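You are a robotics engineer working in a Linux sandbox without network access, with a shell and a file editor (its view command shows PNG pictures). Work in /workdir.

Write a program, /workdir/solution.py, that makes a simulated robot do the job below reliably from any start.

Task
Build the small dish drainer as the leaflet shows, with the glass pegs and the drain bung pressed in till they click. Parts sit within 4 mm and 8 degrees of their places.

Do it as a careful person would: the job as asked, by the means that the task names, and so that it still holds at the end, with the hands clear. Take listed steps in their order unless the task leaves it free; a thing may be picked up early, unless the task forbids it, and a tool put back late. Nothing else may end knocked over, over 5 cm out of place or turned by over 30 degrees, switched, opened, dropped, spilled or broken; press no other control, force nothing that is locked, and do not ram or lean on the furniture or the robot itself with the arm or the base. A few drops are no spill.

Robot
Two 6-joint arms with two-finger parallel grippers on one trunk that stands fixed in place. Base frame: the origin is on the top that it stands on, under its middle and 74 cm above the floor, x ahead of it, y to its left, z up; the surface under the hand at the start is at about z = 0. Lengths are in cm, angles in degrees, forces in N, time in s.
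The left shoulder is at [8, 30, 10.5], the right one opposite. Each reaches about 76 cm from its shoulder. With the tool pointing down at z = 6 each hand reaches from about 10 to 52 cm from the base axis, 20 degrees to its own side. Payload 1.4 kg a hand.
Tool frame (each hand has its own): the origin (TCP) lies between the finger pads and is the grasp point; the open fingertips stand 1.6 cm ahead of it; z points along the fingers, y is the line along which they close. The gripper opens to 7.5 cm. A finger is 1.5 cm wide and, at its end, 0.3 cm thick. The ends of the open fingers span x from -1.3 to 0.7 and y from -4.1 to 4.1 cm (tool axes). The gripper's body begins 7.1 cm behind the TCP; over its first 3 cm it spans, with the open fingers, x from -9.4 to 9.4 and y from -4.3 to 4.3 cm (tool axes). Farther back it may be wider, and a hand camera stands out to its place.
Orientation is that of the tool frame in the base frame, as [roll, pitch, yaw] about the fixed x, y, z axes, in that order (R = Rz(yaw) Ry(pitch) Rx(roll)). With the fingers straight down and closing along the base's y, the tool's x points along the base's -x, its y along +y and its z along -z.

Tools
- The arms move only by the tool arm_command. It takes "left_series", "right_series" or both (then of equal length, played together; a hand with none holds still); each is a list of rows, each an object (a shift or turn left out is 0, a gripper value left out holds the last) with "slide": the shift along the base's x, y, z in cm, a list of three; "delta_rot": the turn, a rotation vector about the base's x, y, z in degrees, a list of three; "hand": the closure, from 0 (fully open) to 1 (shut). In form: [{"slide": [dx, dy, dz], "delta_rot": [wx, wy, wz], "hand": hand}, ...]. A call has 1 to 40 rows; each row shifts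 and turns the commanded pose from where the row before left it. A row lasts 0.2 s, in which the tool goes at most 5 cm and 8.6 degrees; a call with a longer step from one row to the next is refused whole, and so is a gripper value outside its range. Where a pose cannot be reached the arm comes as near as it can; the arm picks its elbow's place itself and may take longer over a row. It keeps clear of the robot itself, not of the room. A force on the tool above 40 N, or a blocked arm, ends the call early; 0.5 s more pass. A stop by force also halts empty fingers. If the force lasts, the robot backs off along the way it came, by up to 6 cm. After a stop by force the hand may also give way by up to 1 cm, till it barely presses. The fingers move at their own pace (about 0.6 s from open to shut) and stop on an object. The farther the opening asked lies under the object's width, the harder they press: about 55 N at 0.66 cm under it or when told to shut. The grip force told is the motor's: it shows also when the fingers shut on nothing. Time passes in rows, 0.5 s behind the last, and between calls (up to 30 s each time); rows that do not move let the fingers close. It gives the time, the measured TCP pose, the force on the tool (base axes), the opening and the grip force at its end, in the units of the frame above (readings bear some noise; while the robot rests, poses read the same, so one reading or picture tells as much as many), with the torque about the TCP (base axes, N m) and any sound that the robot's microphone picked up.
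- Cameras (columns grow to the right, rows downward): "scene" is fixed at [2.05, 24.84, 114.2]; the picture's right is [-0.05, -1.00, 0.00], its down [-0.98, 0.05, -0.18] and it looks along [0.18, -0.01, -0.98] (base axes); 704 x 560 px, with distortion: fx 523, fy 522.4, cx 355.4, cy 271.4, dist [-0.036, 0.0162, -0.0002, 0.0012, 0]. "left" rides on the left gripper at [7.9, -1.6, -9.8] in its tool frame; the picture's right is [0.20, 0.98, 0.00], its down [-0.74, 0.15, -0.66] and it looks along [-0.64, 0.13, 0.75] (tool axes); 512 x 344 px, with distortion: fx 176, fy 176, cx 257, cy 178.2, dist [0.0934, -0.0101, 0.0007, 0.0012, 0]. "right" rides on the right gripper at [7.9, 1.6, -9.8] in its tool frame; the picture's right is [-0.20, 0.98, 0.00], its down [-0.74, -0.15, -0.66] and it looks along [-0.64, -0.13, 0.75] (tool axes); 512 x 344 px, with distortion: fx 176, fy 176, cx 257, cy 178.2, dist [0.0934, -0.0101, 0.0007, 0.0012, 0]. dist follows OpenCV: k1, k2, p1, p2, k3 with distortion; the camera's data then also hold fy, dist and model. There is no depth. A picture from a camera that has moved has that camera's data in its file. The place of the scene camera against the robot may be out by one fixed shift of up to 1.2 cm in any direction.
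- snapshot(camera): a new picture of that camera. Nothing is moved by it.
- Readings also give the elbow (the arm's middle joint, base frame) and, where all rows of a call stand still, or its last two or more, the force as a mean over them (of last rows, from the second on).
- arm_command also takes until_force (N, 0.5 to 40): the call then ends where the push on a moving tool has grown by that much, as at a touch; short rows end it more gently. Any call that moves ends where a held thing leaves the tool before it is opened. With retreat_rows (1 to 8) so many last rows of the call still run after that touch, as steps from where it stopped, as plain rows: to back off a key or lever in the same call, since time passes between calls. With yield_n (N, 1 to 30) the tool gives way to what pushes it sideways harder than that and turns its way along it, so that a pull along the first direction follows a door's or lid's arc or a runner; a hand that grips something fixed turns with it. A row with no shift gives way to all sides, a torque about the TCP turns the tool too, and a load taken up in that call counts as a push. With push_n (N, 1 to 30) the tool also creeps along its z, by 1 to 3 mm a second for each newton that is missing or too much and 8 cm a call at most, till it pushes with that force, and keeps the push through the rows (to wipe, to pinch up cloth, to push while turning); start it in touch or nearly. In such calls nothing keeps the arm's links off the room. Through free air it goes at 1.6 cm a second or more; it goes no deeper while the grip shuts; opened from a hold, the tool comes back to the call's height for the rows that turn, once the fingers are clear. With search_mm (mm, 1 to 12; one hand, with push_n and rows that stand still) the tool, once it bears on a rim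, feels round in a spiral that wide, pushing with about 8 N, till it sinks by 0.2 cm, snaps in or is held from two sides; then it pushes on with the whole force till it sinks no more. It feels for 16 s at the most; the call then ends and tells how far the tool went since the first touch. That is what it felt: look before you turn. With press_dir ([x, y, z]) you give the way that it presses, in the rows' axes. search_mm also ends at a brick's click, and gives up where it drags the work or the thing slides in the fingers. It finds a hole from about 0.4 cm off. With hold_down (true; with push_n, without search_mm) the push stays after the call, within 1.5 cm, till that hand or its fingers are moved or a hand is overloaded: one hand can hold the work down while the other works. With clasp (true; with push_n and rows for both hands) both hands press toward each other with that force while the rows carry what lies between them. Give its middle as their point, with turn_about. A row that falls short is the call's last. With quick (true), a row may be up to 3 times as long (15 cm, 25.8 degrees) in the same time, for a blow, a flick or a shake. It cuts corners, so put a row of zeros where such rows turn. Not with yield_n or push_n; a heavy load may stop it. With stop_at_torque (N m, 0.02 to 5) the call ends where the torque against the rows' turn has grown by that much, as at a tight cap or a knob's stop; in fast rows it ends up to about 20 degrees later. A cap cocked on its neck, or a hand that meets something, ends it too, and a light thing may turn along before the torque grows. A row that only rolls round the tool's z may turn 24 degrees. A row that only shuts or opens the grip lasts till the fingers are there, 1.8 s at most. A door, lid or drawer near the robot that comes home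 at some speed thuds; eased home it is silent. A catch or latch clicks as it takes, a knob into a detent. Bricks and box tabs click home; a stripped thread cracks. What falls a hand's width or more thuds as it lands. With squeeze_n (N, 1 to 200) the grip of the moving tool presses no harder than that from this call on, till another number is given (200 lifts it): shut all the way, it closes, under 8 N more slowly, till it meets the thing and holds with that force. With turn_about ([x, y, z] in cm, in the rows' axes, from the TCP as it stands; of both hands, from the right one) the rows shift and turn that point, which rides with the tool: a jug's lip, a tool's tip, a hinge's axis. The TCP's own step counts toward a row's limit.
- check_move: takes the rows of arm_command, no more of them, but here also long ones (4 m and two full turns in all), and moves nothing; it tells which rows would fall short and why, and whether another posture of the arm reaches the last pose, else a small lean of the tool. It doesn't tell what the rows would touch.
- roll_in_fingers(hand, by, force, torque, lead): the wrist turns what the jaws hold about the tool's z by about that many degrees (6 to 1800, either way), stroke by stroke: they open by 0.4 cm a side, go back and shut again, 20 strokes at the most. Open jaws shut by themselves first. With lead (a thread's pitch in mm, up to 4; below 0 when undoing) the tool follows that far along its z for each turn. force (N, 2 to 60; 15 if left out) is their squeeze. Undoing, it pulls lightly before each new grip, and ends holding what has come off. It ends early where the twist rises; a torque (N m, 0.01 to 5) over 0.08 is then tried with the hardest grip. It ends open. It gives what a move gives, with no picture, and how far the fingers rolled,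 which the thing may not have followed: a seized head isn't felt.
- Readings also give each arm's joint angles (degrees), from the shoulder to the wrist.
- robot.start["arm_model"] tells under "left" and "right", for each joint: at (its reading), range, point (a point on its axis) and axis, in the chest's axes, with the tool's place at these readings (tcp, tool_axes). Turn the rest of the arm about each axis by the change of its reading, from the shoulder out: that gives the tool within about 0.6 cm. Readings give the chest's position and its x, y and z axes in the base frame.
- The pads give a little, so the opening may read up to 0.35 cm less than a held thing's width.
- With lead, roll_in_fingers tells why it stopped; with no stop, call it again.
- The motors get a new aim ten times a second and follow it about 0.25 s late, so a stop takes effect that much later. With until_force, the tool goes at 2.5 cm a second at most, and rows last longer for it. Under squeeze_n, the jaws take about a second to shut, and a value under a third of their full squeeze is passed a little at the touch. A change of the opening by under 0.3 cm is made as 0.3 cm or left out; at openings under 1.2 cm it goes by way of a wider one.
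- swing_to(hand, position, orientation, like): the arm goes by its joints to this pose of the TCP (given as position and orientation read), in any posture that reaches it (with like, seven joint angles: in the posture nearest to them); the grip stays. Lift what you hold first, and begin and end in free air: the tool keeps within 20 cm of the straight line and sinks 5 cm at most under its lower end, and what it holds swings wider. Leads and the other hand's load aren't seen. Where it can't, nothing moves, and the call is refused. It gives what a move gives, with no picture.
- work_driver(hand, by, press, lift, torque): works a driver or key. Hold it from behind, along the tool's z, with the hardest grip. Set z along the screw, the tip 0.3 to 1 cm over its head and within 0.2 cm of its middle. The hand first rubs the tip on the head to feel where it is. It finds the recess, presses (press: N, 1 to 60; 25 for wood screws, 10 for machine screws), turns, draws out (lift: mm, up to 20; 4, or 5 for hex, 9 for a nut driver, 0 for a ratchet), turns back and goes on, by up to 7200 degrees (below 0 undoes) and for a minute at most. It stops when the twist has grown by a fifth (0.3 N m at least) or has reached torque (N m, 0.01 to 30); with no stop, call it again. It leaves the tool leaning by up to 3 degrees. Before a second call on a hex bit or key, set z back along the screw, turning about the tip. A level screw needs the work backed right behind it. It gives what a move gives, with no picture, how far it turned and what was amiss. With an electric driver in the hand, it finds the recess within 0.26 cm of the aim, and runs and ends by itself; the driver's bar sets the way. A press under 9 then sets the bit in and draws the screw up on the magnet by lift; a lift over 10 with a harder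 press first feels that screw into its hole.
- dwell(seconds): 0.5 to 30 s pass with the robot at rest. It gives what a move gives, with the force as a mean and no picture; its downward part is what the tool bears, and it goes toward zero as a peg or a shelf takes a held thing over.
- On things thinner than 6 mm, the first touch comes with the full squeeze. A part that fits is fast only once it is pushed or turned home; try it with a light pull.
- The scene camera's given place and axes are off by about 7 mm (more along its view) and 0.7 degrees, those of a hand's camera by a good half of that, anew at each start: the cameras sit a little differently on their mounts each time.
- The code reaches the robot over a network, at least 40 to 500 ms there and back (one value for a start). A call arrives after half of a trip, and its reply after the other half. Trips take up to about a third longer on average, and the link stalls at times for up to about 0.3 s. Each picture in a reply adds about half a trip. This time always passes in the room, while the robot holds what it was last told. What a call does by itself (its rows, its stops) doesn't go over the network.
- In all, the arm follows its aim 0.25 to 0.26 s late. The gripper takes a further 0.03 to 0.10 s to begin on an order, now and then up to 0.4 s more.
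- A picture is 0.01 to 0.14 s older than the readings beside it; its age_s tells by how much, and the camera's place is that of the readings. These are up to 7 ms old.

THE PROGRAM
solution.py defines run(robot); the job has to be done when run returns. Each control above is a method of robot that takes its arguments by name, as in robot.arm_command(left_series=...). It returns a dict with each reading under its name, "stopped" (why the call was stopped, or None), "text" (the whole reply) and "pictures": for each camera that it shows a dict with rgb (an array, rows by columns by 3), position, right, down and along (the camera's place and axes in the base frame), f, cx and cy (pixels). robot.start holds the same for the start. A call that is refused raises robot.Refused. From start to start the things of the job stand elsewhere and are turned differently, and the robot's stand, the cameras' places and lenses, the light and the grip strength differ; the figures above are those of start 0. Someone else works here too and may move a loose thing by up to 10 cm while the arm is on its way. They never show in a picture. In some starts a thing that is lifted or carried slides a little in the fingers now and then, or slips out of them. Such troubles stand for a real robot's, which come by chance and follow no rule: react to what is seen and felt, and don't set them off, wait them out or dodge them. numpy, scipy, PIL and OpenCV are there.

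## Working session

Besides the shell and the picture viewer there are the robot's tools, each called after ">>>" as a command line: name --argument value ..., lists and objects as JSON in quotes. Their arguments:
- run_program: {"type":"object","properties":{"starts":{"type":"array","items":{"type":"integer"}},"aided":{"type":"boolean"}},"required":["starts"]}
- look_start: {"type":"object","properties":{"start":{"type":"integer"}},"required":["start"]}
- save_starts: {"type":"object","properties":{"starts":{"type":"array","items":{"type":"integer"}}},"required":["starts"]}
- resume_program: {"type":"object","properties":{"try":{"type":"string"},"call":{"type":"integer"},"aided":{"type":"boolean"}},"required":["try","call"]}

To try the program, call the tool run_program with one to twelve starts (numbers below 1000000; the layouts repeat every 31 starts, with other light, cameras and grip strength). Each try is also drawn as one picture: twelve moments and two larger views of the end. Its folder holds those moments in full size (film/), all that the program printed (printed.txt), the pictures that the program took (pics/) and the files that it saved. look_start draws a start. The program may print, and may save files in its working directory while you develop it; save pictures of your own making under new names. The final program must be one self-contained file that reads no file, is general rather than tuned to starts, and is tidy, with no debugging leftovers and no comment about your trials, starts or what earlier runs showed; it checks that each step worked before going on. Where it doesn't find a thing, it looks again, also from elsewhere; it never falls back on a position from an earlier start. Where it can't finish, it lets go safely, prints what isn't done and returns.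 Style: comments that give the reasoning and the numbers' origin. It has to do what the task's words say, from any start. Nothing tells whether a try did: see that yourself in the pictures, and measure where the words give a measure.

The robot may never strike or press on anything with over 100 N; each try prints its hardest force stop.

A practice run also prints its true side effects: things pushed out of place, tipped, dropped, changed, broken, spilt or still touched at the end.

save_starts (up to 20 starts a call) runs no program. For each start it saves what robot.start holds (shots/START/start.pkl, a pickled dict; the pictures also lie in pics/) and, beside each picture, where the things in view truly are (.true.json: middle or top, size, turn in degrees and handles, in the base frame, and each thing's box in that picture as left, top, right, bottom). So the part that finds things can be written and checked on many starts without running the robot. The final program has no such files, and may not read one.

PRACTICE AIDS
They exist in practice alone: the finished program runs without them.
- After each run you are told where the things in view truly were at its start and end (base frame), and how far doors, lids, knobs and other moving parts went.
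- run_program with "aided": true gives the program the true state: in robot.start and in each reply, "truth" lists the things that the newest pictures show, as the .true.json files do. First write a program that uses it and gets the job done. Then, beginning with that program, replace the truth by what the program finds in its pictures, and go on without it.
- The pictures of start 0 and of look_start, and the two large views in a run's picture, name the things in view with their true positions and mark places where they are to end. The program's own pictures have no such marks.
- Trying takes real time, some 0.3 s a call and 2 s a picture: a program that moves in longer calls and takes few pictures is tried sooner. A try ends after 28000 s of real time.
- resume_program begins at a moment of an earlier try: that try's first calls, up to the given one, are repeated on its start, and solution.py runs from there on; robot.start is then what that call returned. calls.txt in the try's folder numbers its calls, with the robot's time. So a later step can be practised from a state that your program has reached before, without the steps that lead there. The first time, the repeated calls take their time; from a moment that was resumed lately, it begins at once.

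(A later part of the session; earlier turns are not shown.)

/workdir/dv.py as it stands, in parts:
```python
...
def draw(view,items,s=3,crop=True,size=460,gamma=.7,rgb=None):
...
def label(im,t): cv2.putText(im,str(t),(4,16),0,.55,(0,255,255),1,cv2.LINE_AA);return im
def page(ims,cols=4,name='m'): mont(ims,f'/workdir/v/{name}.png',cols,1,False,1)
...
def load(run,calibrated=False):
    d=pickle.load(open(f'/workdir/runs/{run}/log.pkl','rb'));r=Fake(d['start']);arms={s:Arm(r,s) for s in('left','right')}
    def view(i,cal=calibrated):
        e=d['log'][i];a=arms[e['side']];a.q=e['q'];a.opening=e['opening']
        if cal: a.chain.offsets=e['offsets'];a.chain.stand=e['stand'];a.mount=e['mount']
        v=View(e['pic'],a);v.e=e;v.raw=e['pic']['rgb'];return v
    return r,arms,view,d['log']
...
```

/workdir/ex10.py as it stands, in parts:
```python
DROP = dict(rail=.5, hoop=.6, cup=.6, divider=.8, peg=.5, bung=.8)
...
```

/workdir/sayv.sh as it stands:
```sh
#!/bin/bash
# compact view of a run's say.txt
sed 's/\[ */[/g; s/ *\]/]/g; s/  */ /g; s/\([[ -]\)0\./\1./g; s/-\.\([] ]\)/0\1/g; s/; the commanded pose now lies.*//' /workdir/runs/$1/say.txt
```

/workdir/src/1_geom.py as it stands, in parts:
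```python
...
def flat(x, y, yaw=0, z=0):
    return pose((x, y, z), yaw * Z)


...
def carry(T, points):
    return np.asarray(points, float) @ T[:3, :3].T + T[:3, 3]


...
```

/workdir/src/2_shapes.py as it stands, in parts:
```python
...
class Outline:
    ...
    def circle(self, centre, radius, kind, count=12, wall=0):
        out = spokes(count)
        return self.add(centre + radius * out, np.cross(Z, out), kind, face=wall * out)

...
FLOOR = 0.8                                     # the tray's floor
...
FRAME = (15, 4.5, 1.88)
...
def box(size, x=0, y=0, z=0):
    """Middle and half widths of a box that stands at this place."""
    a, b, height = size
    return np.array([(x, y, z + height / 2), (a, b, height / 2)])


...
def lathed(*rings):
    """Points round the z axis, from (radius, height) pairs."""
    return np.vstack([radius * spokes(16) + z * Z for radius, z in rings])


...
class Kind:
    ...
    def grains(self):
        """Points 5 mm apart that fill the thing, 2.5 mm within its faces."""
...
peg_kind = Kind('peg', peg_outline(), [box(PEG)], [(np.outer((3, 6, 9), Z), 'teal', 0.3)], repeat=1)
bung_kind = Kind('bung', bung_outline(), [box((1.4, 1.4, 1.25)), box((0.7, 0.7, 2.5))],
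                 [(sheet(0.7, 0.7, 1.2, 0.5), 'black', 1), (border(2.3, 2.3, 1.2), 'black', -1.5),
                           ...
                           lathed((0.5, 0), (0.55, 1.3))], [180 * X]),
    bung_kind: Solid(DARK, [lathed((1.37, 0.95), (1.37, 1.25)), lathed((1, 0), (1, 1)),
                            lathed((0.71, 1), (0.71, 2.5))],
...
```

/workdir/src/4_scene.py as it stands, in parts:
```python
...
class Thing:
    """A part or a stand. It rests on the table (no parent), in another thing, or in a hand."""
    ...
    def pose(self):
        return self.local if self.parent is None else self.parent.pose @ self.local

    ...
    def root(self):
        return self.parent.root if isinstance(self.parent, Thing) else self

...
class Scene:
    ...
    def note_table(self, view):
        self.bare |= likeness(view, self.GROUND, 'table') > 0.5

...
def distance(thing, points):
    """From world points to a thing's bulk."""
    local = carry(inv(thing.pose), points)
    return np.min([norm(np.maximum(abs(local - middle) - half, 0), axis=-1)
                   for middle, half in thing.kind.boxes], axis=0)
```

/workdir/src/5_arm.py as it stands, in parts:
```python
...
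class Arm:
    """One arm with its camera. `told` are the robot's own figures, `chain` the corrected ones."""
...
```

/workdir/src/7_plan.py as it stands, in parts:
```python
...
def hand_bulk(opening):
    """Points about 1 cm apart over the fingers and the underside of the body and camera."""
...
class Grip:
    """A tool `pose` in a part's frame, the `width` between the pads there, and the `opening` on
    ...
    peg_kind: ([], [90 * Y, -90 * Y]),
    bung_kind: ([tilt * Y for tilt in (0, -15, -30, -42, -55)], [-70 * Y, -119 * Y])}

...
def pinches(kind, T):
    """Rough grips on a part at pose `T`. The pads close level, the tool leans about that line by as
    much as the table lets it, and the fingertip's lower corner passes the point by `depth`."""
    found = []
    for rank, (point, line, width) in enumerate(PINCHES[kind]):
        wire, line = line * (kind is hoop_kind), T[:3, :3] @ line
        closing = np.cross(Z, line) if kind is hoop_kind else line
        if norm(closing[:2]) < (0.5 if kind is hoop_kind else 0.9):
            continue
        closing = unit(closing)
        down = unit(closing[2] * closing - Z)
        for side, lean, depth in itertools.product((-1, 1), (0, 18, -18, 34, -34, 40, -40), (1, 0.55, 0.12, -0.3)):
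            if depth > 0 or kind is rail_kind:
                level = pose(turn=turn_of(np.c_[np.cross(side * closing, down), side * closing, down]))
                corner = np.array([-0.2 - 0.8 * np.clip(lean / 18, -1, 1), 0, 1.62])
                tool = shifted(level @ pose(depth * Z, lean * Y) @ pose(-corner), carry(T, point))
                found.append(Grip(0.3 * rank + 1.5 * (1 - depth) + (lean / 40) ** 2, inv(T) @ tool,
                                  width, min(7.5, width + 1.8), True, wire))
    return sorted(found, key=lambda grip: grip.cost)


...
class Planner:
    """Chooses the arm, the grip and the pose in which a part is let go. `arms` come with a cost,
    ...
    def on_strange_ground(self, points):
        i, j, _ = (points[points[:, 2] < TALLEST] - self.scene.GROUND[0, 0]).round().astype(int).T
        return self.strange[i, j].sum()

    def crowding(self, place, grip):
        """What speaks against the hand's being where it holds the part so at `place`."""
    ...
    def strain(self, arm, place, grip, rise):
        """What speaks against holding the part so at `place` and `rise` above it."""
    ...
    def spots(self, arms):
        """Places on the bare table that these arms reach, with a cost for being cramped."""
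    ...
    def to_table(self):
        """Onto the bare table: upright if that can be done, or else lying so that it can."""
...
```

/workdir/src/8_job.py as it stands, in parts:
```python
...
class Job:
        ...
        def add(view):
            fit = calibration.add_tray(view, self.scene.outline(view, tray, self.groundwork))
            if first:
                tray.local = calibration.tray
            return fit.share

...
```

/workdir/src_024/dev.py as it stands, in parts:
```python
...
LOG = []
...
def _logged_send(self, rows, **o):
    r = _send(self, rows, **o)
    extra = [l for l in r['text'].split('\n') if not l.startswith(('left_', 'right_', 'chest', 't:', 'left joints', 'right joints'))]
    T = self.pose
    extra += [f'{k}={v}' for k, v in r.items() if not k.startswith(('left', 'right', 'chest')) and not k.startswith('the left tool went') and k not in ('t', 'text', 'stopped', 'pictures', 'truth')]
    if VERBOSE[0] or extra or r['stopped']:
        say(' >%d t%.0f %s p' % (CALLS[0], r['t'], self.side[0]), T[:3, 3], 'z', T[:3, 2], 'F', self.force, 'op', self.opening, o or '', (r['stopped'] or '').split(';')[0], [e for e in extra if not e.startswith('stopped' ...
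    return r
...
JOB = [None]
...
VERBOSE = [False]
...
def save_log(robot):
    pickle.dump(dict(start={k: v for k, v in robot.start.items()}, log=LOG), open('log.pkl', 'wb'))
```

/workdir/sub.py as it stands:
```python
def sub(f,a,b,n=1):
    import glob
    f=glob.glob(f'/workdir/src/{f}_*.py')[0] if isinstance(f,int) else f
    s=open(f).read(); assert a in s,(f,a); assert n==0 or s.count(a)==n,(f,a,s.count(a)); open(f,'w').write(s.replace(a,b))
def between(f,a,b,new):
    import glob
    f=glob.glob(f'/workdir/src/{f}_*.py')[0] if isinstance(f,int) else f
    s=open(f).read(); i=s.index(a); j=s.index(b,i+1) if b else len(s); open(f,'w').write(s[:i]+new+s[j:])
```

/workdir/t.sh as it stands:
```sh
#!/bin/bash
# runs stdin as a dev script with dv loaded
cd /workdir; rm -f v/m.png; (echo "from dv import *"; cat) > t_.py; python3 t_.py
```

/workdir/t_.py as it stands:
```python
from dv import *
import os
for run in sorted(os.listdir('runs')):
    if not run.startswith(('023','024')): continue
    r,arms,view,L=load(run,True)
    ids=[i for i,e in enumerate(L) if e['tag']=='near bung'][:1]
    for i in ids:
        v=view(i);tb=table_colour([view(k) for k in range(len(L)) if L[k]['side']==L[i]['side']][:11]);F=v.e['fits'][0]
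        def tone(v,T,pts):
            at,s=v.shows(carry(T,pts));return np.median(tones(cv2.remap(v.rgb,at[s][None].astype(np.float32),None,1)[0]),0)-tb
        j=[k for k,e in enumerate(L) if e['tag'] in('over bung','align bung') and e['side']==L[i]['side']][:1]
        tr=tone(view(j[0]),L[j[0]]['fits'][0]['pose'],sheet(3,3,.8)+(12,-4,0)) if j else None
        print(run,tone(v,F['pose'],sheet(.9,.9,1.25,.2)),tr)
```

```bash
cd /workdir && cat > resc.sh <<'E'
#!/bin/bash
# the rescue's lines of a run
for r in $(ls runs | grep "^$1"); do echo "# $r"; ./sayv.sh $r | sed -E 's/ L[0-9.]+//g; s/ x \[[^]]*\] \[[^]]*\]//' | awk '/^== /{on=($3>0); h=$0; if(on)print h} /DROP/{print h, $0} on && /TRACE|LIES|HOME|plan|stoop|pinched|inhand|SET|PECK|placed|NOTE f|BARRED|TROUBLE/' | sed -E 's/ ?>[0-9]+ t[0-9]+.*asked//' | cut -c1-${W:-170}; done
E
chmod +x resc.sh; ./resc.sh 025
```

```text
# 025_start63
== rail 0 49  DROP rail 0 [44.62 12.3 4.08] c64
== rail 1 68
 TRACE v21 [44.63 12.32 5.08] 1049/0.98 [45.3 12.4 1.] [-.03 .01 1.] 945/0.98 [45.4 12.4 1.] [-.03 .01 1.] 945/0.98 [45.4 12.3 1.] [-.03 .01 1.]
 LIES [45.35 12.36 .98] [-.03 .01 1.] sink -.00
 PECK [. .] [.01 .03 .19 -.2 -.06 -.21] [-.5 .4 .8] 2.12
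 v34 base 1.00 392 [.03 -.02 -.15 -.14 .28 .09] placed 1.00 150 [.03 -.02 .08 .18 .07 -.12] height .10
== hoop 0 110  DROP hoop 1 [32.67 63.01 12.24] c126
== hoop 1 130
 TRACE v38 [32.13 62.42 16.87] 38/0.53 [20.8 62.4 9.5] [1. -.03 .04] 35/0.56 [30.8 72.5 1.2] [-1. .04 -.04] 31/0.70 [48.9 44.6 7.3] [-.43 -.9 -.07]
 TRACE v45 [20.84 62.39 9.48] 41/0.51 [21. 62.2 9.1] [1. -.01 .04] 32/0.62 [50. 44.8 1.2] [.04 -1. -.04] 30/0.53 [30.6 68.7 6.6] [-1. -.02 .04]
 TRACE v52 [50. 44.81 1.24] 112/0.61 [52.1 45.8 1.3] [-.08 .99 .13] 112/0.63 [49.5 44.8 3.5] [.05 1. -.08] 107/0.62 [49.2 44.8 3.9] [.06 .99 -.09]
 TRACE v59 [44.25 69.42 16.87] 71/0.61 [52.1 45.5 1.8] [.03 1. -.02] 13/0.49 [72.5 44.8 .1] [1. -.03 -.04] 8/0.47 [72.5 44.9 .2] [1. -.03 -.05]
 TRACE v66 [72.46 44.79 .08] 124/0.61 [52.2 45.6 1.5] [-.04 1. .08] 54/0.56 [43.3 44.5 1.7] [. 1. -.01] 44/0.54 [69.3 54.2 6.] [. -1. .01]
 LIES [52.2 45.65 1.19] [-.04 1. .08] sink .30
 plan 12.9 left grip 3.6 axis [.31 .02 -.95] to [4.35 62.07 .26] [-.5 -.87 .] [-.33 .27 -.9]
 stoop [-1.02 -1.12 -6.34 3.7 -3.25 -.31] [-.93 -1.17 6.34] [-.2 1.5 6.3]
TROUBLE the hoop was not between the fingers, which shut to .0 cm
== hoop 2 212
 TRACE v73 [52.2 45.65 1.19] 161/0.69 [52.5 44.4 5.] [-.04 1. .09] 159/0.69 [52.5 44.5 5.] [-.03 1. .08] 129/0.63 [54.4 46.1 1.3] [-.06 .99 .11]
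 TRACE v80 [64.32 52.65 1.19] 163/0.67 [52.5 44.5 5.] [-.04 1. .08] 96/0.57 [53.3 45.6 1.8] [-.05 .99 .1] 1/0.84 [46.2 73.8 2.1] [.57 .68 -.46]
 TRACE v87 [46.19 73.85 2.14] 51/0.61 [50.4 45.8 4.8] [.02 1. 0] 47/0.60 [50.1 45.9 5.] [.01 1. 0] 45/0.59 [52.2 45.6 4.8] [0 1. .02]
 TRACE v94 [52.2 59.65 1.19] 178/0.71 [52.5 44.2 5.1] [.01 1. .01] 77/0.56 [53.1 45.7 1.9] [-.11 .98 .16] 6/0.47 [55. 73.3 6.6] [1. .06 -.05]
 TRACE v101 [55.02 73.31 6.59] 123/0.76 [52.2 44.2 5.1] [-.02 1. .04] 66/0.58 [52.5 45.7 1.2] [-.01 1. .03] 49/0.55 [62.1 71.7 2.6] [1. .05 -.03]
 LIES [52.5 44.23 5.12] [.01 1. .01] sink 1.10
TROUBLE neither arm can take the hoop as it lies
== divider 0 339  DROP divider 1 [30.88 9.62 14.97] c354
== divider 1 358
 TRACE v125 [30.35 9.66 20.14] 291/0.96 [28.3 .5 1.7] [.18 -.96 .23] 291/0.96 [28.3 .5 1.7] [.18 -.96 .23] 290/0.96 [28.2 .5 1.6] [.18 -.96 .23]
 TRACE v132 [28.26 .53 1.73] 336/0.97 [28.2 .5 1.8] [.18 -.96 .23] 305/0.97 [28.3 .5 1.7] [.18 -.96 .23] 304/0.97 [28.2 .5 1.8] [.18 -.96 .24]
 LIES [28.24 .51 1.66] [.18 -.96 .23] sink .10
TROUBLE neither arm can take the divider as it lies
== peg 0 387  DROP peg 2 [18.37 39.87 2.91] c402
== peg 1 406
 TRACE v142 [18.37 39.9 8.16] 299/0.98 [21.6 40.9 6.] [.54 .19 .82] 293/0.98 [21.5 40.9 6.2] [.54 .19 .82] 293/0.98 [21.5 40.9 6.2] [.54 .19 .82]
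 LIES [21.56 40.93 5.53] [.54 .19 .82] sink .50
 plan .3 left grip .0 axis [0 0 -1.] to [18.6 39.85 .8] [. . 1.] [.56 -.1 -.82]
 stoop [.02 -.11 .28 .25 .23 -.21] [.01 -.11 -.28] [-.6 .6 .8]
 pinched 1.00 61 raw [-.03 .05 -.58 -.05 .5 .68] shut 1.3 [-.03 0 -.58 0 .5 0] axis [0 -.01 -1.]
 inhand v150 1.00 60 [-.03 .02 -.22 -.4 -.67 .86] 1.3
 PECK [. .] [.06 .2 .36 .04 .4 -.29] [-.8 1. 1.] 1.3
== peg 2 446
== bung 0 490  DROP bung 0 [18.66 -6.82 3.63] c503
== bung 1 507
 TRACE v167 [18.72 -6.82 5.] 109/0.87 [17.6 -5. 1.2] [-.49 .72 .5] 109/0.87 [17.6 -5. 1.2] [-.49 .72 .5] 109/0.87 [17.6 -5. 1.3] [-.49 .72 .5]
 LIES [17.57 -5.03 1.74] [-.49 .72 .5] sink -.50
 BARRED left [13.75 1.57 2.04] [.1 .18 -.98]
 plan 2.5 left grip .2 axis [.17 -.26 -.95] to [14. 1.38 .49] [. .5 .87] [. .21 -.98]
 stoop [.04 -.02 .43 -.05 .24 -.23] [.04 -.09 -.42] [.4 .6 2.5]
 pinched .88 26 raw [.13 -.04 -.54 -.41 -.19 -.46] shut 2.65 [.13 . -.54 0 -.19 0] axis [.17 -.26 -.95]
 inhand v175 .96 26 [-.06 -.02 .12 -.37 -1.02 -.1] 2.65
 SET [.25 .13 .31 -.14 .06 -.44] [-.8 1.5 -1.1]
== bung 2 544
 TRACE v176 [14. 2. 1.57] 128/0.95 [14.5 .5 1.2] [.02 .11 .99] 113/0.94 [14.5 .4 1.2] [-.01 .06 1.] 113/0.93 [14.5 .4 1.2] [.01 .03 1.]
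 LIES [14.48 .52 1.35] [.02 .11 .99] sink -.10
 PECK [. .] [.05 -.13 .57 -.16 .09 .13] [-.8 2.5 -2.6] 1.25
 PECK [-.02 .08] [.02 -.03 .63 -.56 .26 .04] [.3 .7 -.2] 1.25
# 025_start69
== rail 0 22  DROP rail 2 [33.89 35.81 3.47] c37
== rail 1 41
 TRACE v14 [33.89 35.76 4.36] 572/0.77 [32. 35.7 2.] [-1. . .04] 572/0.77 [32. 35.7 2.] [-1. . .04] 569/0.77 [32. 35.7 2.] [-1. . .04]
 LIES [32.01 35.7 1.93] [-1. . .04] sink .10
TROUBLE neither arm can take the rail as it lies
== rail 0 56  DROP rail 0 [43.79 16.19 4.19] c69
== rail 1 73
 TRACE v24 [43.81 16.22 5.14] 1089/0.99 [44.6 16.2 1.] [-.04 . 1.] 984/0.99 [44.6 16.2 1.] [-.05 . 1.] 983/0.99 [44.7 16.2 1.] [-.04 . 1.]
 LIES [44.62 16.24 .96] [-.04 . 1.] sink -.00
 PECK [. .] [.01 .07 1.29 .18 .24 -.15] [-.9 -.2 -1.7] 2.16
 PECK [0 -.06] [-.02 -.1 1.53 -.21 -.26 .22] [.2 -.6 2.7] 2.16
 PECK [.04 0] [-.07 .04 1.35 -.03 .2 -.29] [-1.2 .6 -.3] 2.16
 PECK [.12 -.06] [.17 .03 1.47 .05 .2 -.11] [-2.3 . 1.8] 2.16
 NOTE feel -.07 [.72 -.2 1.4 -.08 .12 .01] [-1.3 -.2 1.9]
 PECK [.05 -.08] [-.08 .03 1.23 .03 .28 -.18] [.6 -.1 -1.3] 2.16
 PECK [.13 -.1] [.18 -.12 1.5 -.18 .29 -.04] [-.4 -.2 2.1] 2.16
 PECK [.06 -.07] [.09 -.07 1.4 .18 .11 -.27] [-1.6 .9 1.5] 2.16
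 PECK [.08 .13] [-.05 .21 1.39 .07 -.1 .05] [.3 .4 .5] 2.16
 PECK [-.08 -.16] [-.07 .01 .45 .11 .08 -.04] [-.4 .9 -.2] 2.16
 v41 base .92 356 [-.07 -.11 .01 .24 .11 .12] placed .90 187 [.01 0 .09 -1.33 -.11 -.01] height .14
== divider 0 200  DROP divider 1 [30.41 -7.72 12.14] c215
== divider 1 219
 TRACE v53 [30.25 -7.4 17.32] 50/0.53 [27.7 -19.3 2.] [.23 .97 .02] 49/0.53 [27.7 -19.3 2.1] [-.24 -.97 0] 49/0.53 [27.7 -19.3 2.] [.23 .97 .02]
 TRACE v60 [27.66 -19.27 2.02] 46/0.51 [26.7 -14.2 5.3] [-.42 .49 .76] 44/0.51 [26.6 -14.2 5.3] [.42 -.49 -.76] 43/0.51 [26.9 -14.4 4.8] [.41 -.49 -.77]
 TRACE v67 [42.38 -.4 17.32] 68/0.59 [27.8 -18.8 2.3] [.25 .97 0] 56/0.58 [27.8 -18.5 2.5] [.25 .97 .] 52/0.57 [27.8 -18.5 2.6] [.25 .97 .01]
 TRACE v74 [30.25 6.6 17.32] 42/0.52 [28.2 -13.2 4.] [-.15 .82 .55] 39/0.52 [28.4 -13.4 3.7] [.16 -.81 -.56] 36/0.51 [28.3 -13.7 3.7] [.13 -.83 -.54]
 TRACE v81 [18.13 -.4 17.32] 21/0.48 [27.9 -13.3 3.6] [.25 -.8 -.54] 13/0.47 [28.1 -13.2 3.7] [-.2 .84 .5] 8/0.46 [28.1 -13.1 3.7] [-.18 .86 .48]
 LIES [27.76 -18.8 2.03] [.25 .97 0] sink .30
TROUBLE neither arm can take the divider as it lies
== peg 0 290  DROP peg 1 [25.15 37.97 17.38] c305
== peg 1 309
 TRACE v91 [22.99 36.83 22.14] 212/0.96 [16.2 33.4 2.2] [-.69 -.71 .15] 211/0.96 [16.2 33.4 2.2] [-.69 -.71 .15] 210/0.96 [16.2 33.4 2.2] [-.69 -.71 .15]
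 TRACE v98 [16.24 33.39 2.25] 218/0.96 [16.2 33.4 2.3] [-.68 -.71 .15] 197/0.96 [16.2 33.4 2.3] [-.69 -.71 .15] 197/0.96 [16.2 33.4 2.3] [-.68 -.71 .15]
 LIES [16.18 33.38 2.39] [-.68 -.71 .15] sink -.10
 BARRED left [16.18 -3.05 2.56] [.37 .21 -.91]
 plan 6.8 left grip 2.9 axis [-.39 -.4 -.83] to [22.59 .65 .78] [-.87 -.5 .] [-.37 -.21 -.91]
 stoop [-.17 .11 .27 -.16 -.33 .46] [-.09 .07 -.32] [-.6 .1 1.5]
 pinched .93 55 raw [.09 -.01 -.32 1.15 1.01 -1.44] shut 1.43 [.09 0 -.32 0 1.01 0] axis [-.39 -.4 -.83]
 inhand v106 1.00 55 [-.11 -.01 .11 .71 1.32 -1.5] 1.43
 SET [.02 -.07 -.14 -.61 .22 .11] [-1.5 2.5 .5]
== peg 2 360
 TRACE v107 [18. -2. .78] 288/0.97 [17.9 -1.6 .4] [-.87 -.48 -.01] 259/0.97 [17.9 -1.6 .4] [-.87 -.48 -.02] 259/0.97 [17.9 -1.6 .4] [-.87 -.48 -.01]
 LIES [17.92 -1.6 .83] [-.87 -.48 -.01] sink -.40
 BARRED left [17.5 -1.83 2.16] [.56 .31 -.77]
 BARRED left [16.8 40.2 6.69] [.71 -.44 -.55]
 BARRED left [16.65 39.84 6.69] [.82 -.17 -.55]
 BARRED left [17.5 -1.83 2.59] [.56 .31 -.77]
 BARRED left [16.43 40.43 6.69] [.71 -.44 -.55]
 BARRED left [16.23 39.92 6.69] [.82 -.17 -.55]
 BARRED left [17.68 -1.73 2.18] [.49 .27 -.83]
 BARRED left [16.8 40.2 8.19] [.71 -.44 -.55]
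 plan 6.3 left grip 1.7 axis [.49 .27 -.83] to [17.76 39.61 .8] [. . 1.] [-.26 .79 -.55]
 stoop [.2 .1 -.05 . .17 -.66] [-.21 0 -.07] [-1.1 1.4 .7]
 pinched .97 40 raw [-.26 -.04 .09 -.94 .72 -.47] shut 1.32 [-.26 0 .09 . .72 .] axis [.49 .27 -.83]
 inhand v115 .97 39 [-.04 -.02 .02 -.17 . -.1] 1.32
 PECK [. .] [-.18 .02 2.03 .03 . .17] [-.3 1.2 -.2] 1.3
 NOTE feel 1.84 [.33 -.33 3.13 -.04 .37 .26] [. 2. 3.4]
 PECK [. .] [-.09 .13 .46 1.12 -2.57 -1.6] [-1.1 -.5 1.1] 1.3
== peg 3 427
== peg 0 445  DROP peg 0 [33.81 6.92 3.85] c460
== peg 1 464
 TRACE v126 [33.6 6.99 9.13] 262/0.96 [33.8 6.9 5.5] [-.02 .02 1.] 261/0.95 [33.8 6.8 5.6] [-.02 .02 1.] 213/0.97 [33.8 6.8 5.4] [-.01 .01 1.]
 LIES [33.78 6.85 5.55] [-.02 .02 1.] sink -1.00
 PECK [. .] [. .1 1.16 -.07 -.11 -.32] [-.2 .4 -2.3] 1.3
 PECK [0 -.07] [.04 -.07 1.21 .13 -.2 -.01] [-.4 .5 .4] 1.3
 PECK [-.05 -.02] [-.08 -.02 1.12 .03 -.01 .28] [-.1 -1. -1.2] 1.3
 PECK [.08 .02] [.01 .03 .39 .03 -.01 .28] [1.1 .6 1.3] 1.3
== bung 0 520  DROP bung 0 [9.21 4.86 2.39] c533
== bung 1 537
 TRACE v143 [9.21 4.83 3.77] 107/0.88 [6.4 5. .5] [-.88 .18 -.43] 105/0.87 [6.4 4.9 .5] [-.88 .18 -.43] 94/0.83 [6.4 5. .6] [-.89 .21 -.41]
 LIES [6.44 4.95 1.2] [-.88 .18 -.43] sink -.70
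 BARRED left [6.84 4.87 2.15] [-.63 .13 -.77]
 BARRED left [6.84 4.87 2.6] [-.63 .13 -.77]
 BARRED left [6.84 4.87 3.03] [-.63 .13 -.77]
 plan 13.6 right grip 1.0 axis [-.63 .13 -.77] to [14. -4.09 1.82] [. .87 -.48] [. .6 -.8]
 plan 9.9 right grip 1.0 axis [-.63 .13 -.77] to [14.55 -3.95 1.82] [-.44 .76 -.48] [-.3 .52 -.8]
 stoop [.08 -.04 .07 -.01 .28 .28] [-.12 -.02 0] [-1.3 -1.3 .4]
 pinched .85 33 raw [.16 -.08 .29 -4.09 -.76 4.12] shut 2.65 [.16 . .29 . -.76 .] axis [-.63 .13 -.76]
 inhand v155 .62 32 [-.16 . .13 -.61 1.46 .24] 2.65
 SET [-.31 .16 .32 -.32 .85 -.09] [.5 .5 .8]
== bung 2 592
 TRACE v156 [14. -3. 1.22] 122/0.88 [14.4 -2.8 .6] [-.44 .71 -.55] 101/0.84 [14.4 -2.8 .7] [-.48 .72 -.5] 100/0.84 [14.4 -2.8 .6] [-.47 .72 -.52]
 LIES [14.41 -2.79 1.17] [-.44 .71 -.55] sink -.60
 plan 6.5 left grip .7 axis [.3 -.47 -.83] to [15.02 2. .8] [-.82 . .57] [-.56 . -.83]
 plan 4.5 left grip .7 axis [.3 -.47 -.83] to [15.02 2. .8] [-.82 . .57] [-.56 . -.83]
 stoop [.11 -.03 .1 -.05 -.01 -.59] [-.04 .02 -.15] [-.2 1.7 1.5]
 pinched .67 27 raw [-.66 .02 .25 -.58 .61 -.46] shut 2.66 [-.66 . .25 . .61 .] axis [.3 -.47 -.83]
 inhand v164 .73 26 [-.14 .02 .09 .13 1.92 -.46] 2.66
 SET [-.1 -.01 -.27 -.84 -.09 -.37] [-.2 .3 .]
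== bung 3 633
 TRACE v165 [14. 2. 1.52] 102/0.86 [14.2 2.5 .9] [-.81 .32 .49] 95/0.84 [14.3 2.5 .9] [-.82 .32 .48] 88/0.76 [14.2 2.6 1.1] [-.66 .27 .7]
 LIES [14.24 2.53 .91] [-.81 .32 .49] sink -.80
 plan 4.0 left grip .9 axis [-.29 .11 -.95] to [14.84 2. .66] [-.67 . .74] [-.59 . -.8]
 stoop [-.06 .14 .21 0 -.11 -.01] [.04 .13 -.22] [1.1 .3 1.]
 pinched .87 23 raw [.1 .04 -.25 .49 .37 -1.36] shut 2.65 [.1 . -.25 . .37 .] axis [-.29 .11 -.95]
 inhand v173 .86 22 [.04 .04 -.11 .44 .15 -.46] 2.65
 SET [-.11 .29 -.45 -.85 -.33 -.39] [1.5 1. .9]
== bung 4 669
 TRACE v174 [14. 2. 1.59] 100/0.83 [13.9 2.4 .9] [-.87 .08 .48] 100/0.83 [14. 2.4 .9] [-.87 .08 .48] 99/0.84 [14. 2.4 .9] [-.87 .08 .48]
 LIES [13.95 2.41 .92] [-.87 .08 .48] sink -.80
 plan 4.1 left grip .9 axis [-.31 .03 -.95] to [14.84 2. .66] [-.67 . .74] [-.6 . -.8]
 stoop [.04 .1 .33 -.02 .32 -.13] [-.13 .11 -.3] [1.2 -.7 2.9]
 pinched .77 22 raw [-.09 .03 -.37 .18 .08 .02] shut 2.65 [-.09 0 -.37 0 .08 0] axis [-.32 .03 -.95]
 inhand v182 .86 22 [.04 .04 -.12 .52 .57 -.43] 2.65
 SET [-.27 .08 -.24 -.48 -.33 -.89] [1.3 .3 2.9]
== bung 5 705
 TRACE v183 [14. 2. 1.59] 110/0.86 [13.9 .9 .8] [-.79 -.41 .46] 109/0.86 [13.9 .9 .8] [-.79 -.41 .45] 107/0.85 [13.9 .9 .8] [-.78 -.42 .46]
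 LIES [13.92 .85 .81] [-.79 -.41 .46] sink -.90
 plan 4.3 left grip .9 axis [-.27 -.14 -.95] to [13. -6.16 .66] [0 -.67 .74] [0 -.63 -.78]
 stoop [.01 -.03 .15 .03 .01 .26] [-.04 .01 -.15] [.1 .2 1.9]
 pinched .88 32 raw [-.74 .11 .08 -.08 -.18 -.49] shut 2.65 [-.74 . .08 0 -.18 .] axis [-.27 -.14 -.95]
 inhand v191 .78 32 [-.04 .06 -.04 .4 -1.25 -.28] 2.65
 SET [-.15 .01 -.24 -.2 .2 -.02] [.3 -.1 1.4]
== bung 6 741
 TRACE v192 [13. -7. 1.59] 141/0.86 [13.2 -6.5 .8] [.06 -.88 .47] 114/0.86 [13.2 -6.5 .8] [.07 -.88 .48] 113/0.86 [13.2 -6.5 .8] [.07 -.88 .47]
 LIES [13.22 -6.49 .81] [.06 -.88 .47] sink -.90
 plan 3.0 left grip .7 axis [0 . -1.] to [13. -6.38 .49] [0 -.5 .87] [. -.53 -.85]
 stoop [.02 -.01 .06 .15 -.14 -.3] [-.01 .02 -.06] [-.6 1.2 1.3]
 pinched .82 34 raw [-.33 .1 -.09 -.14 .04 .28] shut 2.65 [-.33 . -.09 0 .04 0] axis [0 0 -1.]
 inhand v200 .81 32 [-.01 .04 -.07 .23 -1.26 -.06] 2.65
 SET [-.08 .14 -.11 -.5 .05 -1.35] [-1.4 1. 3.3]
== bung 7 777
 TRACE v201 [13. -7. 1.57] 118/0.96 [13. -4.7 1.2] [.11 -.01 .99] 115/0.95 [13. -4.7 1.1] [. .01 1.] 115/0.95 [13. -4.7 .7] [. -.08 -1.]
 LIES [13.02 -4.68 1.39] [.11 -.01 .99] sink -.20
 PECK [. .] [-.11 .1 .41 -.16 .16 .18] [-.8 -1.2 1.3] 1.25
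```

```bash
cd /workdir && ./t.sh <<'E'
o=[]
for run,ids in (('025_start63',(38,40,41,42,132,134)),('025_start69',(14,60,62))):
    r,arms,view,L=load(run,True)
    for i in ids:
        v=view(i);o.append(label(draw(v,[],1,False,512,.7,v.raw),'%s %d'%(run[-2:],i)))
page(o,3)
r,arms,view,L=load('025_start63',True)
for i in (38,42,110,112):
    print(i,L[i]['tag'],[(t['centre'],t.get('tilt')) for t in L[i]['truth'] if 'hoop' in t['name']])
E
./sayv.sh 025_start63 | grep -A12 "^== hoop 0" | tail -14 | cut -c1-200
```

```text
38 search hoop [([12.7, 63.9, 5.1], 0), ([16.1, 63.6, 5.1], 0), ([19.5, 63.3, 5.1], 0), ([22.8, 63.0, 5.1], 0), ([26.1, 62.7, 5.1], 2), ([29.7, 62.5, 5.1], 0), ([31.6, 66.0, 5.6], 65)]
42 search hoop [([12.7, 63.9, 5.1], 0), ([16.1, 63.6, 5.1], 0), ([19.5, 63.3, 5.1], 0), ([22.8, 63.0, 5.1], 0), ([26.1, 62.7, 5.1], 2), ([29.7, 62.5, 5.1], 0), ([31.6, 66.0, 5.6], 65)]
110 shut hoop [([12.7, 63.9, 5.1], 0), ([16.1, 63.6, 5.1], 0), ([19.5, 63.3, 5.1], 0), ([22.8, 63.0, 5.1], 0), ([26.1, 62.7, 5.1], 2), ([29.7, 62.5, 5.1], 0), ([31.6, 66.0, 5.6], 65)]
112 align hoop [([12.7, 63.9, 5.1], 0), ([16.1, 63.6, 5.1], 0), ([19.5, 63.3, 5.1], 0), ([22.8, 63.0, 5.1], 0), ([26.3, 62.7, 5.1], 0), ([31.1, 35.9, 9.9], 1), ([30.4, 34.9, 9.6], 60)]
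--
== hoop 0 283
 >286 t578 l p [28.46 56.48 15.78] z [.05 .07 -1.] F [1.7 3.1 .9] op 7.47 ['stops so far: 2, the hardest at 46 N', 'stops so far=2, the hardest at 46 N']
 v108 hoop stand .83 478 [.1 -.14 . -.55 -.12 .02] >288 t580 l p [28.43 56.5 15.74] z [.05 .07 -1.] F [1. .9 .] op 2.15 ['stops so far: 2, the hardest at 46 N', 'stops so far=2, the hardest at 46 N']
 >289 t582 l p [28.55 57.75 13.83] z [.03 .03 -1.] F [-.8 -.9 -.2] op 2.15 ['stops so far: 2, the hardest at 46 N', 'stops so far=2, the hardest at 46 N']
 v109 hoop stand .86 457 [.03 -.26 -.07 -.57 -.27 -.01] >291 t585 l p [28.7 58.41 11.96] z [-.01 . -1.] F [1.9 2.8 .8] op 2.15 ['stops so far: 2, the hardest at 46 N', 'stops so far=2, the hardest at 
 L0.18 >292 t587 l p [28.66 58.22 12.1] z [-.01 . -1.] F [2.2 3.3 .6] op 2.15 ['stops so far: 2, the hardest at 46 N', 'stops so far=2, the hardest at 46 N']
 L0.06 >293 t590 l p [28.75 58.2 8.45] z [-.01 .01 -1.] F [1.5 2.4 .7] op 2.15 {'until_force': 14} ['stops so far: 2, the hardest at 46 N', 'stops so far=2, the hardest at 46 N']
 >294 t590 l p [28.75 58.19 8.46] z [0 .01 -1.] F [1.5 3.4 1.3] op .5 ['stops so far: 2, the hardest at 46 N', 'stops so far=2, the hardest at 46 N']

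 v110 hoop stand .82 311 [.07 -.28 .02 -.79 -.26 -.09] raw [-.09 .08 -.01 .11 -.31 -.12] shut .5 [-.09 . -.01 0 -.31 .] axis [-.01 .01 -1.] x [-.08 -1. -.01] [-53.97 28.42 77.59 72.5 90.42 33.53]
 >296 t593 l p [28.91 58.35 11.59] z [. .02 -1.] F [-1.7 -2.8 -2.6] op .5 ['stops so far: 2, the hardest at 46 N', 'stops so far=2, the hardest at 46 N']
 >297 t600 l p [20.28 35.46 20.14] z [.32 .09 -.94] F [-.5 1.3 .2] op .5 ['stops so far: 2, the hardest at 46 N', 'stops so far=2, the hardest at 46 N']
 v111 base .97 776 [-.05 -.04 -.07 .05 .08 -.33] site .97 539 [.01 -.01 .02 . .01 .05]
```

View /workdir/v/m.png

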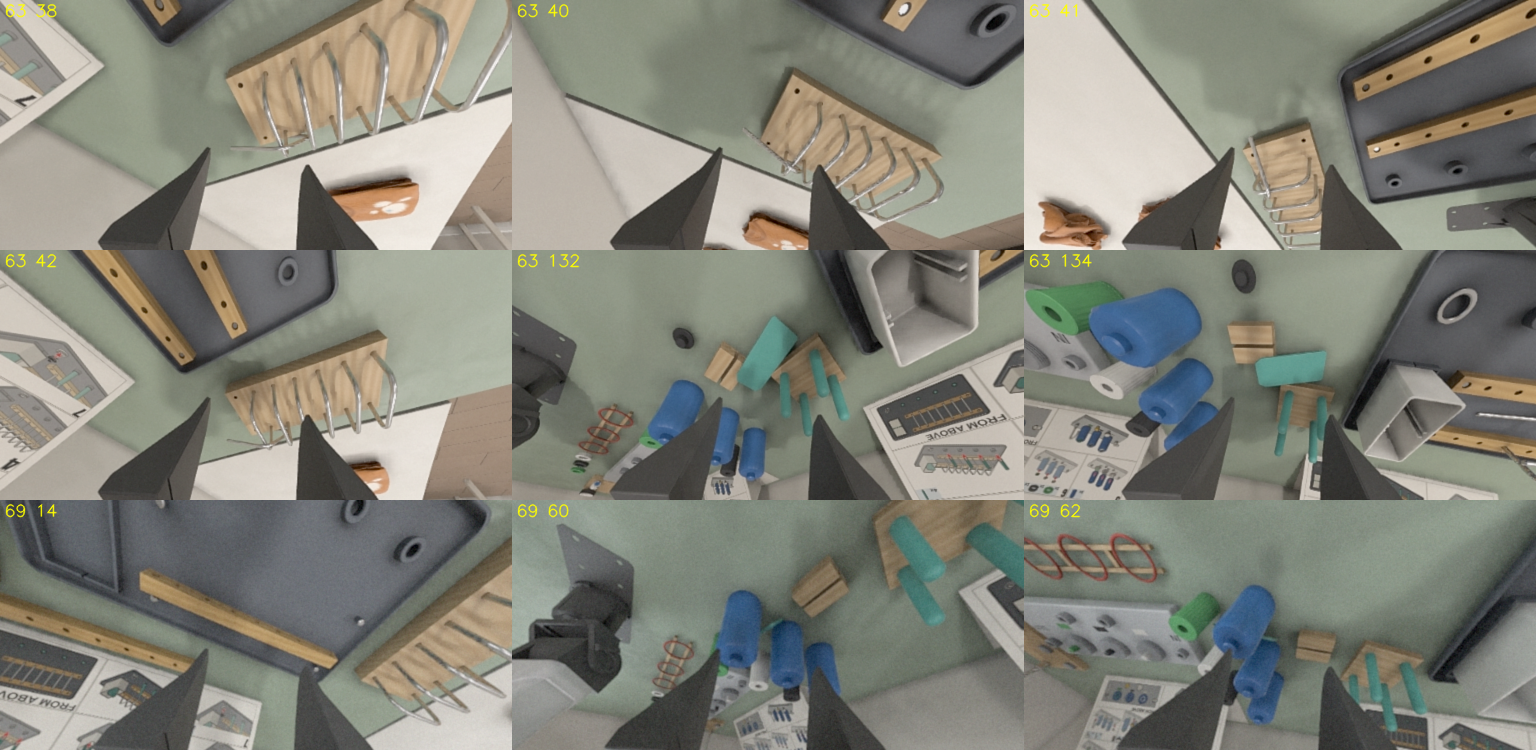

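```bash
cd /workdir && cat >> src/dev.py <<'E'
PLANS, HUNTS = [], []
def _snap(scene, part):
    return dict(things=[(t.kind.name, t.pose.copy() if t.root.local is not None else None, t.fallen) for t in scene.things], part=scene.things.index(part), bare=scene.bare.copy(), n=len(LOG),
                arms={a.side: (a.chain.offsets.copy(), a.chain.stand.copy(), a.q.copy()) for a in JOB[0].arms})
_planner_init = Planner.__init__
def _logged_planner(self, scene, arms, part, seat, failed):
    _planner_init(self, scene, arms, part, seat, failed)
    PLANS.append(dict(_snap(scene, part), seat=seat, order=[(c, a.side) for c, a in arms], failed=[g.pose for g in failed]))
Planner.__init__ = _logged_planner
_trace = Scene.trace
def _logged_trace(self, views, part, centre, hunches):
    HUNTS.append(dict(_snap(self, part), views=[v.n for v in views], centre=centre, hunches=list(hunches)))
    return _trace(self, views, part, centre, hunches)
Scene.trace = _logged_trace
E
python3 - <<'E'
from sub import *
sub('/workdir/src/dev.py',"log=LOG)","log=LOG, plans=PLANS, hunts=HUNTS)")
sub('/workdir/src/dev.py',"if VERBOSE[0] or extra or r['stopped']:","extra = [e for e in extra if not e.startswith('stops so far')]\n    if VERBOSE[0] or extra or r['stopped']:")
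sub(7,"([tilt * Y for tilt in (0, -15, -30, -42, -55)], [-70 * Y, -119 * Y])","([0 * Y, -15 * Y, -27 * Y], [-61 * Y, -119 * Y])")
sub(2,"[box((1.4, 1.4, 1.25)), box((0.7, 0.7, 2.5))]","[box((1.4, 1.4, 0.3), z=0.95), box((0.9, 0.9, 1)), box((0.7, 0.7, 2.5))]")
sub(2,"lathed((1, 0), (1, 1)),","lathed((0.87, 0), (1, 0.3), (1, 1)),")
E
cat > rp.py <<'E'
# replay of planner / hunt snapshots
from dv import *
import dv,time
dv.say=lambda *a,**k:print(*a,**k)
Arm.obstacles=lambda s,g:''
KINDS={k.name:k for k in globals().values() if isinstance(k,Kind)}
NAME={'rail':'drainer rail','hoop':'plate hoop','peg':'glass peg','divider':'cup divider','bung':'drain bung','cup':'cutlery cup'}
def scene_of(s):
    scene=Scene();scene.bare=s['bare'].copy()
    for n,T,fallen in s['things']: scene.add(KINDS[n],None,T).fallen=fallen
    return scene,scene.things[s['part']]
def old_snap(run,n,name,seat):
    r,arms,view,L=load(run,True);scene=Scene();tab=L[n]['table']
    for i in range(n):
        if i<11 or L[i]['tag'].startswith('search'):
            v=view(i);v.arm.table=tab;scene.note_table(v)
    for k,T,miss,par in L[11]['things']: scene.bare|=distance(Thing(KINDS[k],None,T),scene.GROUND+.5*Z)<2
    th=L[n]['things'];i=[k for k,t in enumerate(th) if t[0]==name and t[2]][0]
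    tray=[t[1] for t in th if t[0]=='base'][0]
    return dict(things=[(t[0],t[1],False) for t in th],part=i,bare=scene.bare,seat=tray@seat,order=[(0,'left'),(3.5,'right')],failed=[],arms={}),arms
def planner(s,arms):
    scene,part=scene_of(s)
    for side,(o,st,q) in s['arms'].items(): arms[side].chain.offsets,arms[side].chain.stand,arms[side].q=o,st,q
    return Planner(scene,[(c,arms[a]) for c,a in s['order']],part,s['seat'],[Grip(0,T,0,0) for T in s['failed']])
def show(P,goal=None,tools=(),k=7):
    im=np.where(P.strange[...,None]>0,(90,90,160),(200,200,200)).astype(np.uint8)
    im=cv2.resize(im[::-1,::-1],None,fx=k,fy=k,interpolation=cv2.INTER_NEAREST)
    def dots(pts,col,r=1):
        for x,y,_ in pts: cv2.circle(im,(int((99.5-y)*k),int((79.5-x)*k)),r,col,-1)
    for t in P.others: dots(carry(t.pose,t.kind.grains[::3]),(60,60,60),0)
    for T in tools: dots(carry(T,hand_bulk(3)),(200,120,0),0)
    dots(carry(P.part.pose,P.part.kind.grains),(0,0,255))
    if goal is not None: dots(carry(goal,P.part.kind.grains),(0,160,0))
    return im[15*k:85*k,15*k:135*k]
def why(P,n=25):
    part=P.part
    for g in pinches(part.kind,part.pose)[:400]:
        T=part.pose@g.pose;pts=carry(T,hand_bulk(g.opening));c=P.crowding(part.pose,g)
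        if pts[:,2].min()>-.1 and n:
            n-=1;near=min(P.others,key=lambda t:distance(t,pts).min());i=distance(near,pts).argmin()
            print('%.1f'%g.cost,T[:3,3].round(1),T[:3,2],'low %.2f'%pts[:,2].min(),near.kind.name,'%.2f'%distance(near,pts).min(),'at z %.1f'%hand_bulk(g.opening)[i,2],'own %.2f'%distance(part,pts).min(),'str',P.on_strange_ground(pts),'%.1f'%c,*['%.1f'%P.strain(a,part.pose,g,2) for _,a in P.arms])
E
cat > t_.py <<'E'
from rp import *
s,arms=old_snap('025_start69',20,'rail',flat(-4.5,9,0,FLOOR))
P=planner(s,arms);p=P.part
p.local=pose((32.01,35.7,1.93),-88*Y)@flat(0,0,91)@pose(-p.kind.middle)
print(p.pose);why(P,14)
print([(round(c,1),x[:2]) for c,x in P.spots([arms['left']])])
cv2.imwrite('v/m.png',show(P))
E
python3 t_.py
```

```text
[[-0.   -0.03 -1.   32.91]
 [ 1.   -0.02  0.   35.7 ]
 [-0.02 -1.    0.03  1.9 ]
 [ 0.    0.    0.    1.  ]]
0.3 [32.  35.9  2.5] [-0.03  0.   -1.  ] low 0.88 base 0.08 at z 1.6 own 0.90 str 0 1.0 2.2 inf
0.3 [32.  35.5  2.5] [-0.03 -0.   -1.  ] low 0.88 base 0.08 at z 1.6 own 0.90 str 0 1.0 1.3 inf
0.5 [32.  36.2  2.8] [-0.03  0.31 -0.95] low 0.88 base 0.08 at z 1.6 own 0.90 str 0 1.0 1.7 inf
0.5 [32.  35.6  2.7] [-0.03 -0.31 -0.95] low 0.88 base 0.08 at z 1.6 own 0.90 str 0 1.0 2.9 inf
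0.5 [32.  35.2  2.8] [-0.03 -0.31 -0.95] low 0.88 base 0.08 at z 1.6 own 0.90 str 0 1.0 1.2 inf
0.5 [32.  35.8  2.7] [-0.03  0.31 -0.95] low 0.88 base 0.08 at z 1.6 own 0.90 str 0 1.0 1.6 inf
0.9 [32.  38.9  2.5] [-0.03  0.   -1.  ] low 0.82 base 0.02 at z 1.6 own 0.90 str 0 1.4 3.0 inf
0.9 [32.  38.5  2.5] [-0.03 -0.   -1.  ] low 0.82 base 0.02 at z 1.6 own 0.90 str 0 1.4 1.6 inf
1.0 [32.  35.9  3. ] [-0.03  0.   -1.  ] low 1.33 base 0.53 at z 1.6 own 0.90 str 0 0.0 1.2 inf
1.0 [32.  35.5  3. ] [-0.03 -0.   -1.  ] low 1.33 base 0.53 at z 1.6 own 0.90 str 0 0.0 0.3 inf
1.0 [32.  35.6  2.8] [-0.03  0.56 -0.83] low 0.87 base 0.07 at z 1.6 own 0.11 str 0 1.0 1.4 inf
1.0 [32.  36.1  2.6] [-0.03 -0.56 -0.83] low 0.87 base 0.07 at z 1.6 own 0.31 str 0 1.0 inf inf
1.0 [32.  35.8  2.8] [-0.03 -0.56 -0.83] low 0.87 base 0.07 at z 1.6 own 0.53 str 0 1.0 1.1 inf
1.0 [32.  35.3  2.6] [-0.03  0.56 -0.83] low 0.87 base 0.07 at z 1.6 own 0.00 str 0 inf inf inf
[(np.float32(1.2), array([13, -7])), (np.float32(1.5), array([ 2, 58])), (np.float32(1.5), array([20, -7])), (np.float32(1.6), array([ 2, 65])), (np.float32(1.8), array([44, 48])), (np.float32(2.1), array([39, 57])), (np.float32(2.1), array([43, 36])), (np.float32(2.5), array([46, 55])), (np.float32(3.0), array([ 6, -6])), (np.float32(3.1), array([18, 72]))]
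```

View /workdir/v/m.png

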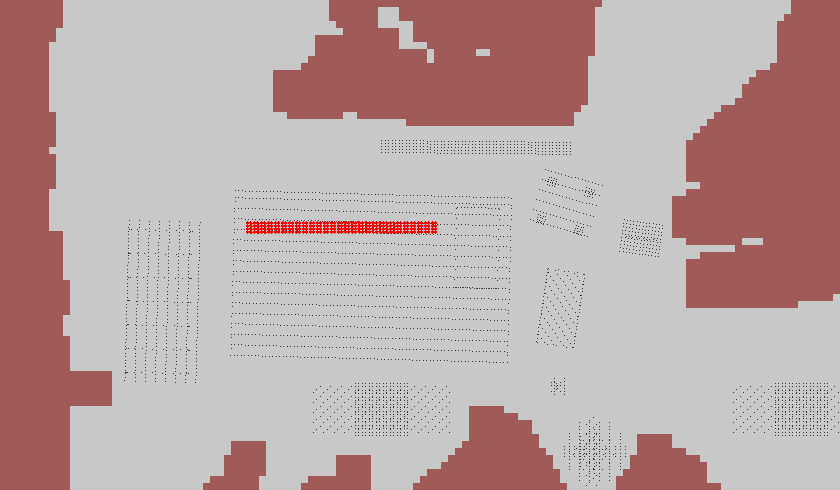

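```bash
cd /workdir && python3 - <<'E'
from sub import *
sub(7,"min(7.5, width + 1.8), True","min(7.5, width + 1.3), True")
E
cat > t_.py <<'E'
from rp import *
s,arms=old_snap('025_start69',20,'rail',flat(-4.5,9,0,FLOOR))
for x,y,z,sg in ((32.01,35.7,1.93,1),(32.01,35.7,1.93,-1),(44,48,1.1,1),(41,45,1.1,1)):
    P=planner(s,arms);p=P.part
    p.local=pose((x,y,z),-sg*90*Y)@flat(0,0,91)@pose(-p.kind.middle);t=time.time()
    r=P.to_table();print(time.time()-t)
s,arms=old_snap('025_start63',138,'divider',flat(*FRAME[:2],0,FLOOR+.4))
r,_,view,L=load('025_start63',True)
P=planner(s,arms);p=P.part
p.local=[t[1] for t in L[139]['things'] if t[0]=='divider'][0];print(p.pose);why(P,20)
E
python3 t_.py
```

```text
 plan 9.0 left grip 2.2 axis [-0.  0. -1.] to [45.52 55.28  0.7 ] [ 0.53 -0.31  0.79] [ 0.67 -0.41 -0.62]
4.706243276596069
 plan 7.7 left grip 2.2 axis [ 0.  0. -1.] to [45.52 55.28  0.7 ] [ 0.53 -0.31  0.79] [ 0.67 -0.41 -0.62]
3.7925755977630615
 plan 11.8 left grip 2.9 axis [-0.  0. -1.] to [45.52 55.28  0.7 ] [ 0.53 -0.31  0.79] [ 0.67 -0.41 -0.62]
5.913614511489868
 plan 9.9 left grip 2.2 axis [-0.  0. -1.] to [45.52 55.28  0.7 ] [ 0.53 -0.31  0.79] [ 0.67 -0.41 -0.62]
5.889394283294678
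[[ 0.98  0.05  0.18 27.29]
 [ 0.16  0.25 -0.96  5.53]
 [-0.09  0.97  0.23  0.44]
 [ 0.    0.    0.    1.  ]]
0.0 [29.  -3.4  3.2] [-0.09 -0.02 -1.  ] low 1.30 peg 0.00 at z -7.1 own 0.62 str 1 inf inf inf
0.0 [29.  -3.1  3.2] [-0.09 -0.02 -1.  ] low 1.30 peg 0.00 at z -7.1 own 0.62 str 2 inf inf inf
0.2 [29.1 -3.7  3.4] [-0.04 -0.32 -0.95] low 1.29 peg 0.00 at z -7.1 own 0.62 str 0 inf inf inf
0.2 [29.  -3.2  3.3] [-0.14  0.29 -0.95] low 1.29 peg 0.00 at z -2.0 own 0.62 str 10 inf inf inf
0.2 [29.  -2.8  3.4] [-0.14  0.29 -0.95] low 1.29 divider stand 0.00 at z 1.6 own 0.62 str 9 inf inf inf
0.2 [29.  -3.3  3.3] [-0.04 -0.32 -0.95] low 1.29 peg 0.00 at z -7.1 own 0.62 str 0 inf inf inf
0.7 [29.1 -3.4  3.7] [-0.09 -0.02 -1.  ] low 1.74 peg 0.00 at z -7.1 own 0.62 str 1 inf inf inf
0.7 [29.  -3.   3.7] [-0.09 -0.02 -1.  ] low 1.74 peg 0.00 at z -7.1 own 0.62 str 2 inf inf inf
0.7 [29.  -3.2  3.5] [ 0.01 -0.56 -0.83] low 1.29 peg 0.00 at z -7.1 own 0.62 str 0 inf inf inf
0.7 [29.1 -3.7  3.3] [-0.17  0.54 -0.83] low 1.29 divider stand 0.00 at z 1.6 own 0.62 str 19 inf inf inf
0.7 [29.  -3.3  3.5] [-0.17  0.54 -0.83] low 1.29 divider stand 0.00 at z 1.6 own 0.62 str 25 inf inf inf
0.7 [28.9 -2.8  3.3] [ 0.01 -0.56 -0.83] low 1.29 peg 0.00 at z -7.1 own 0.62 str 0 inf inf inf
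0.9 [29.1 -3.7  3.9] [-0.04 -0.32 -0.95] low 1.74 peg 0.00 at z -7.1 own 0.65 str 0 inf inf inf
0.9 [29.  -3.2  3.8] [-0.14  0.29 -0.95] low 1.74 peg 0.00 at z -2.0 own 0.62 str 10 inf inf inf
0.9 [29.  -2.8  3.9] [-0.14  0.29 -0.95] low 1.74 divider stand 0.31 at z 1.6 own 0.62 str 9 2.6 inf inf
0.9 [29.1 -3.3  3.8] [-0.04 -0.32 -0.95] low 1.74 peg 0.00 at z -7.1 own 0.65 str 0 inf inf inf
0.9 [28.7 -1.8  2.8] [-0.09 -0.02 -1.  ] low 0.90 peg stand 0.00 at z 1.6 own 0.62 str 0 inf inf inf
0.9 [28.7 -1.4  2.8] [-0.09 -0.02 -1.  ] low 0.90 peg stand 0.00 at z 1.6 own 0.62 str 0 inf inf inf
1.0 [29.  -3.   3.5] [ 0.03 -0.65 -0.76] low 1.29 peg 0.00 at z -7.1 own 0.62 str 0 inf inf inf
1.0 [29.1 -3.8  3.2] [-0.18  0.62 -0.76] low 1.29 divider stand 0.00 at z 1.6 own 0.62 str 22 inf inf inf
```

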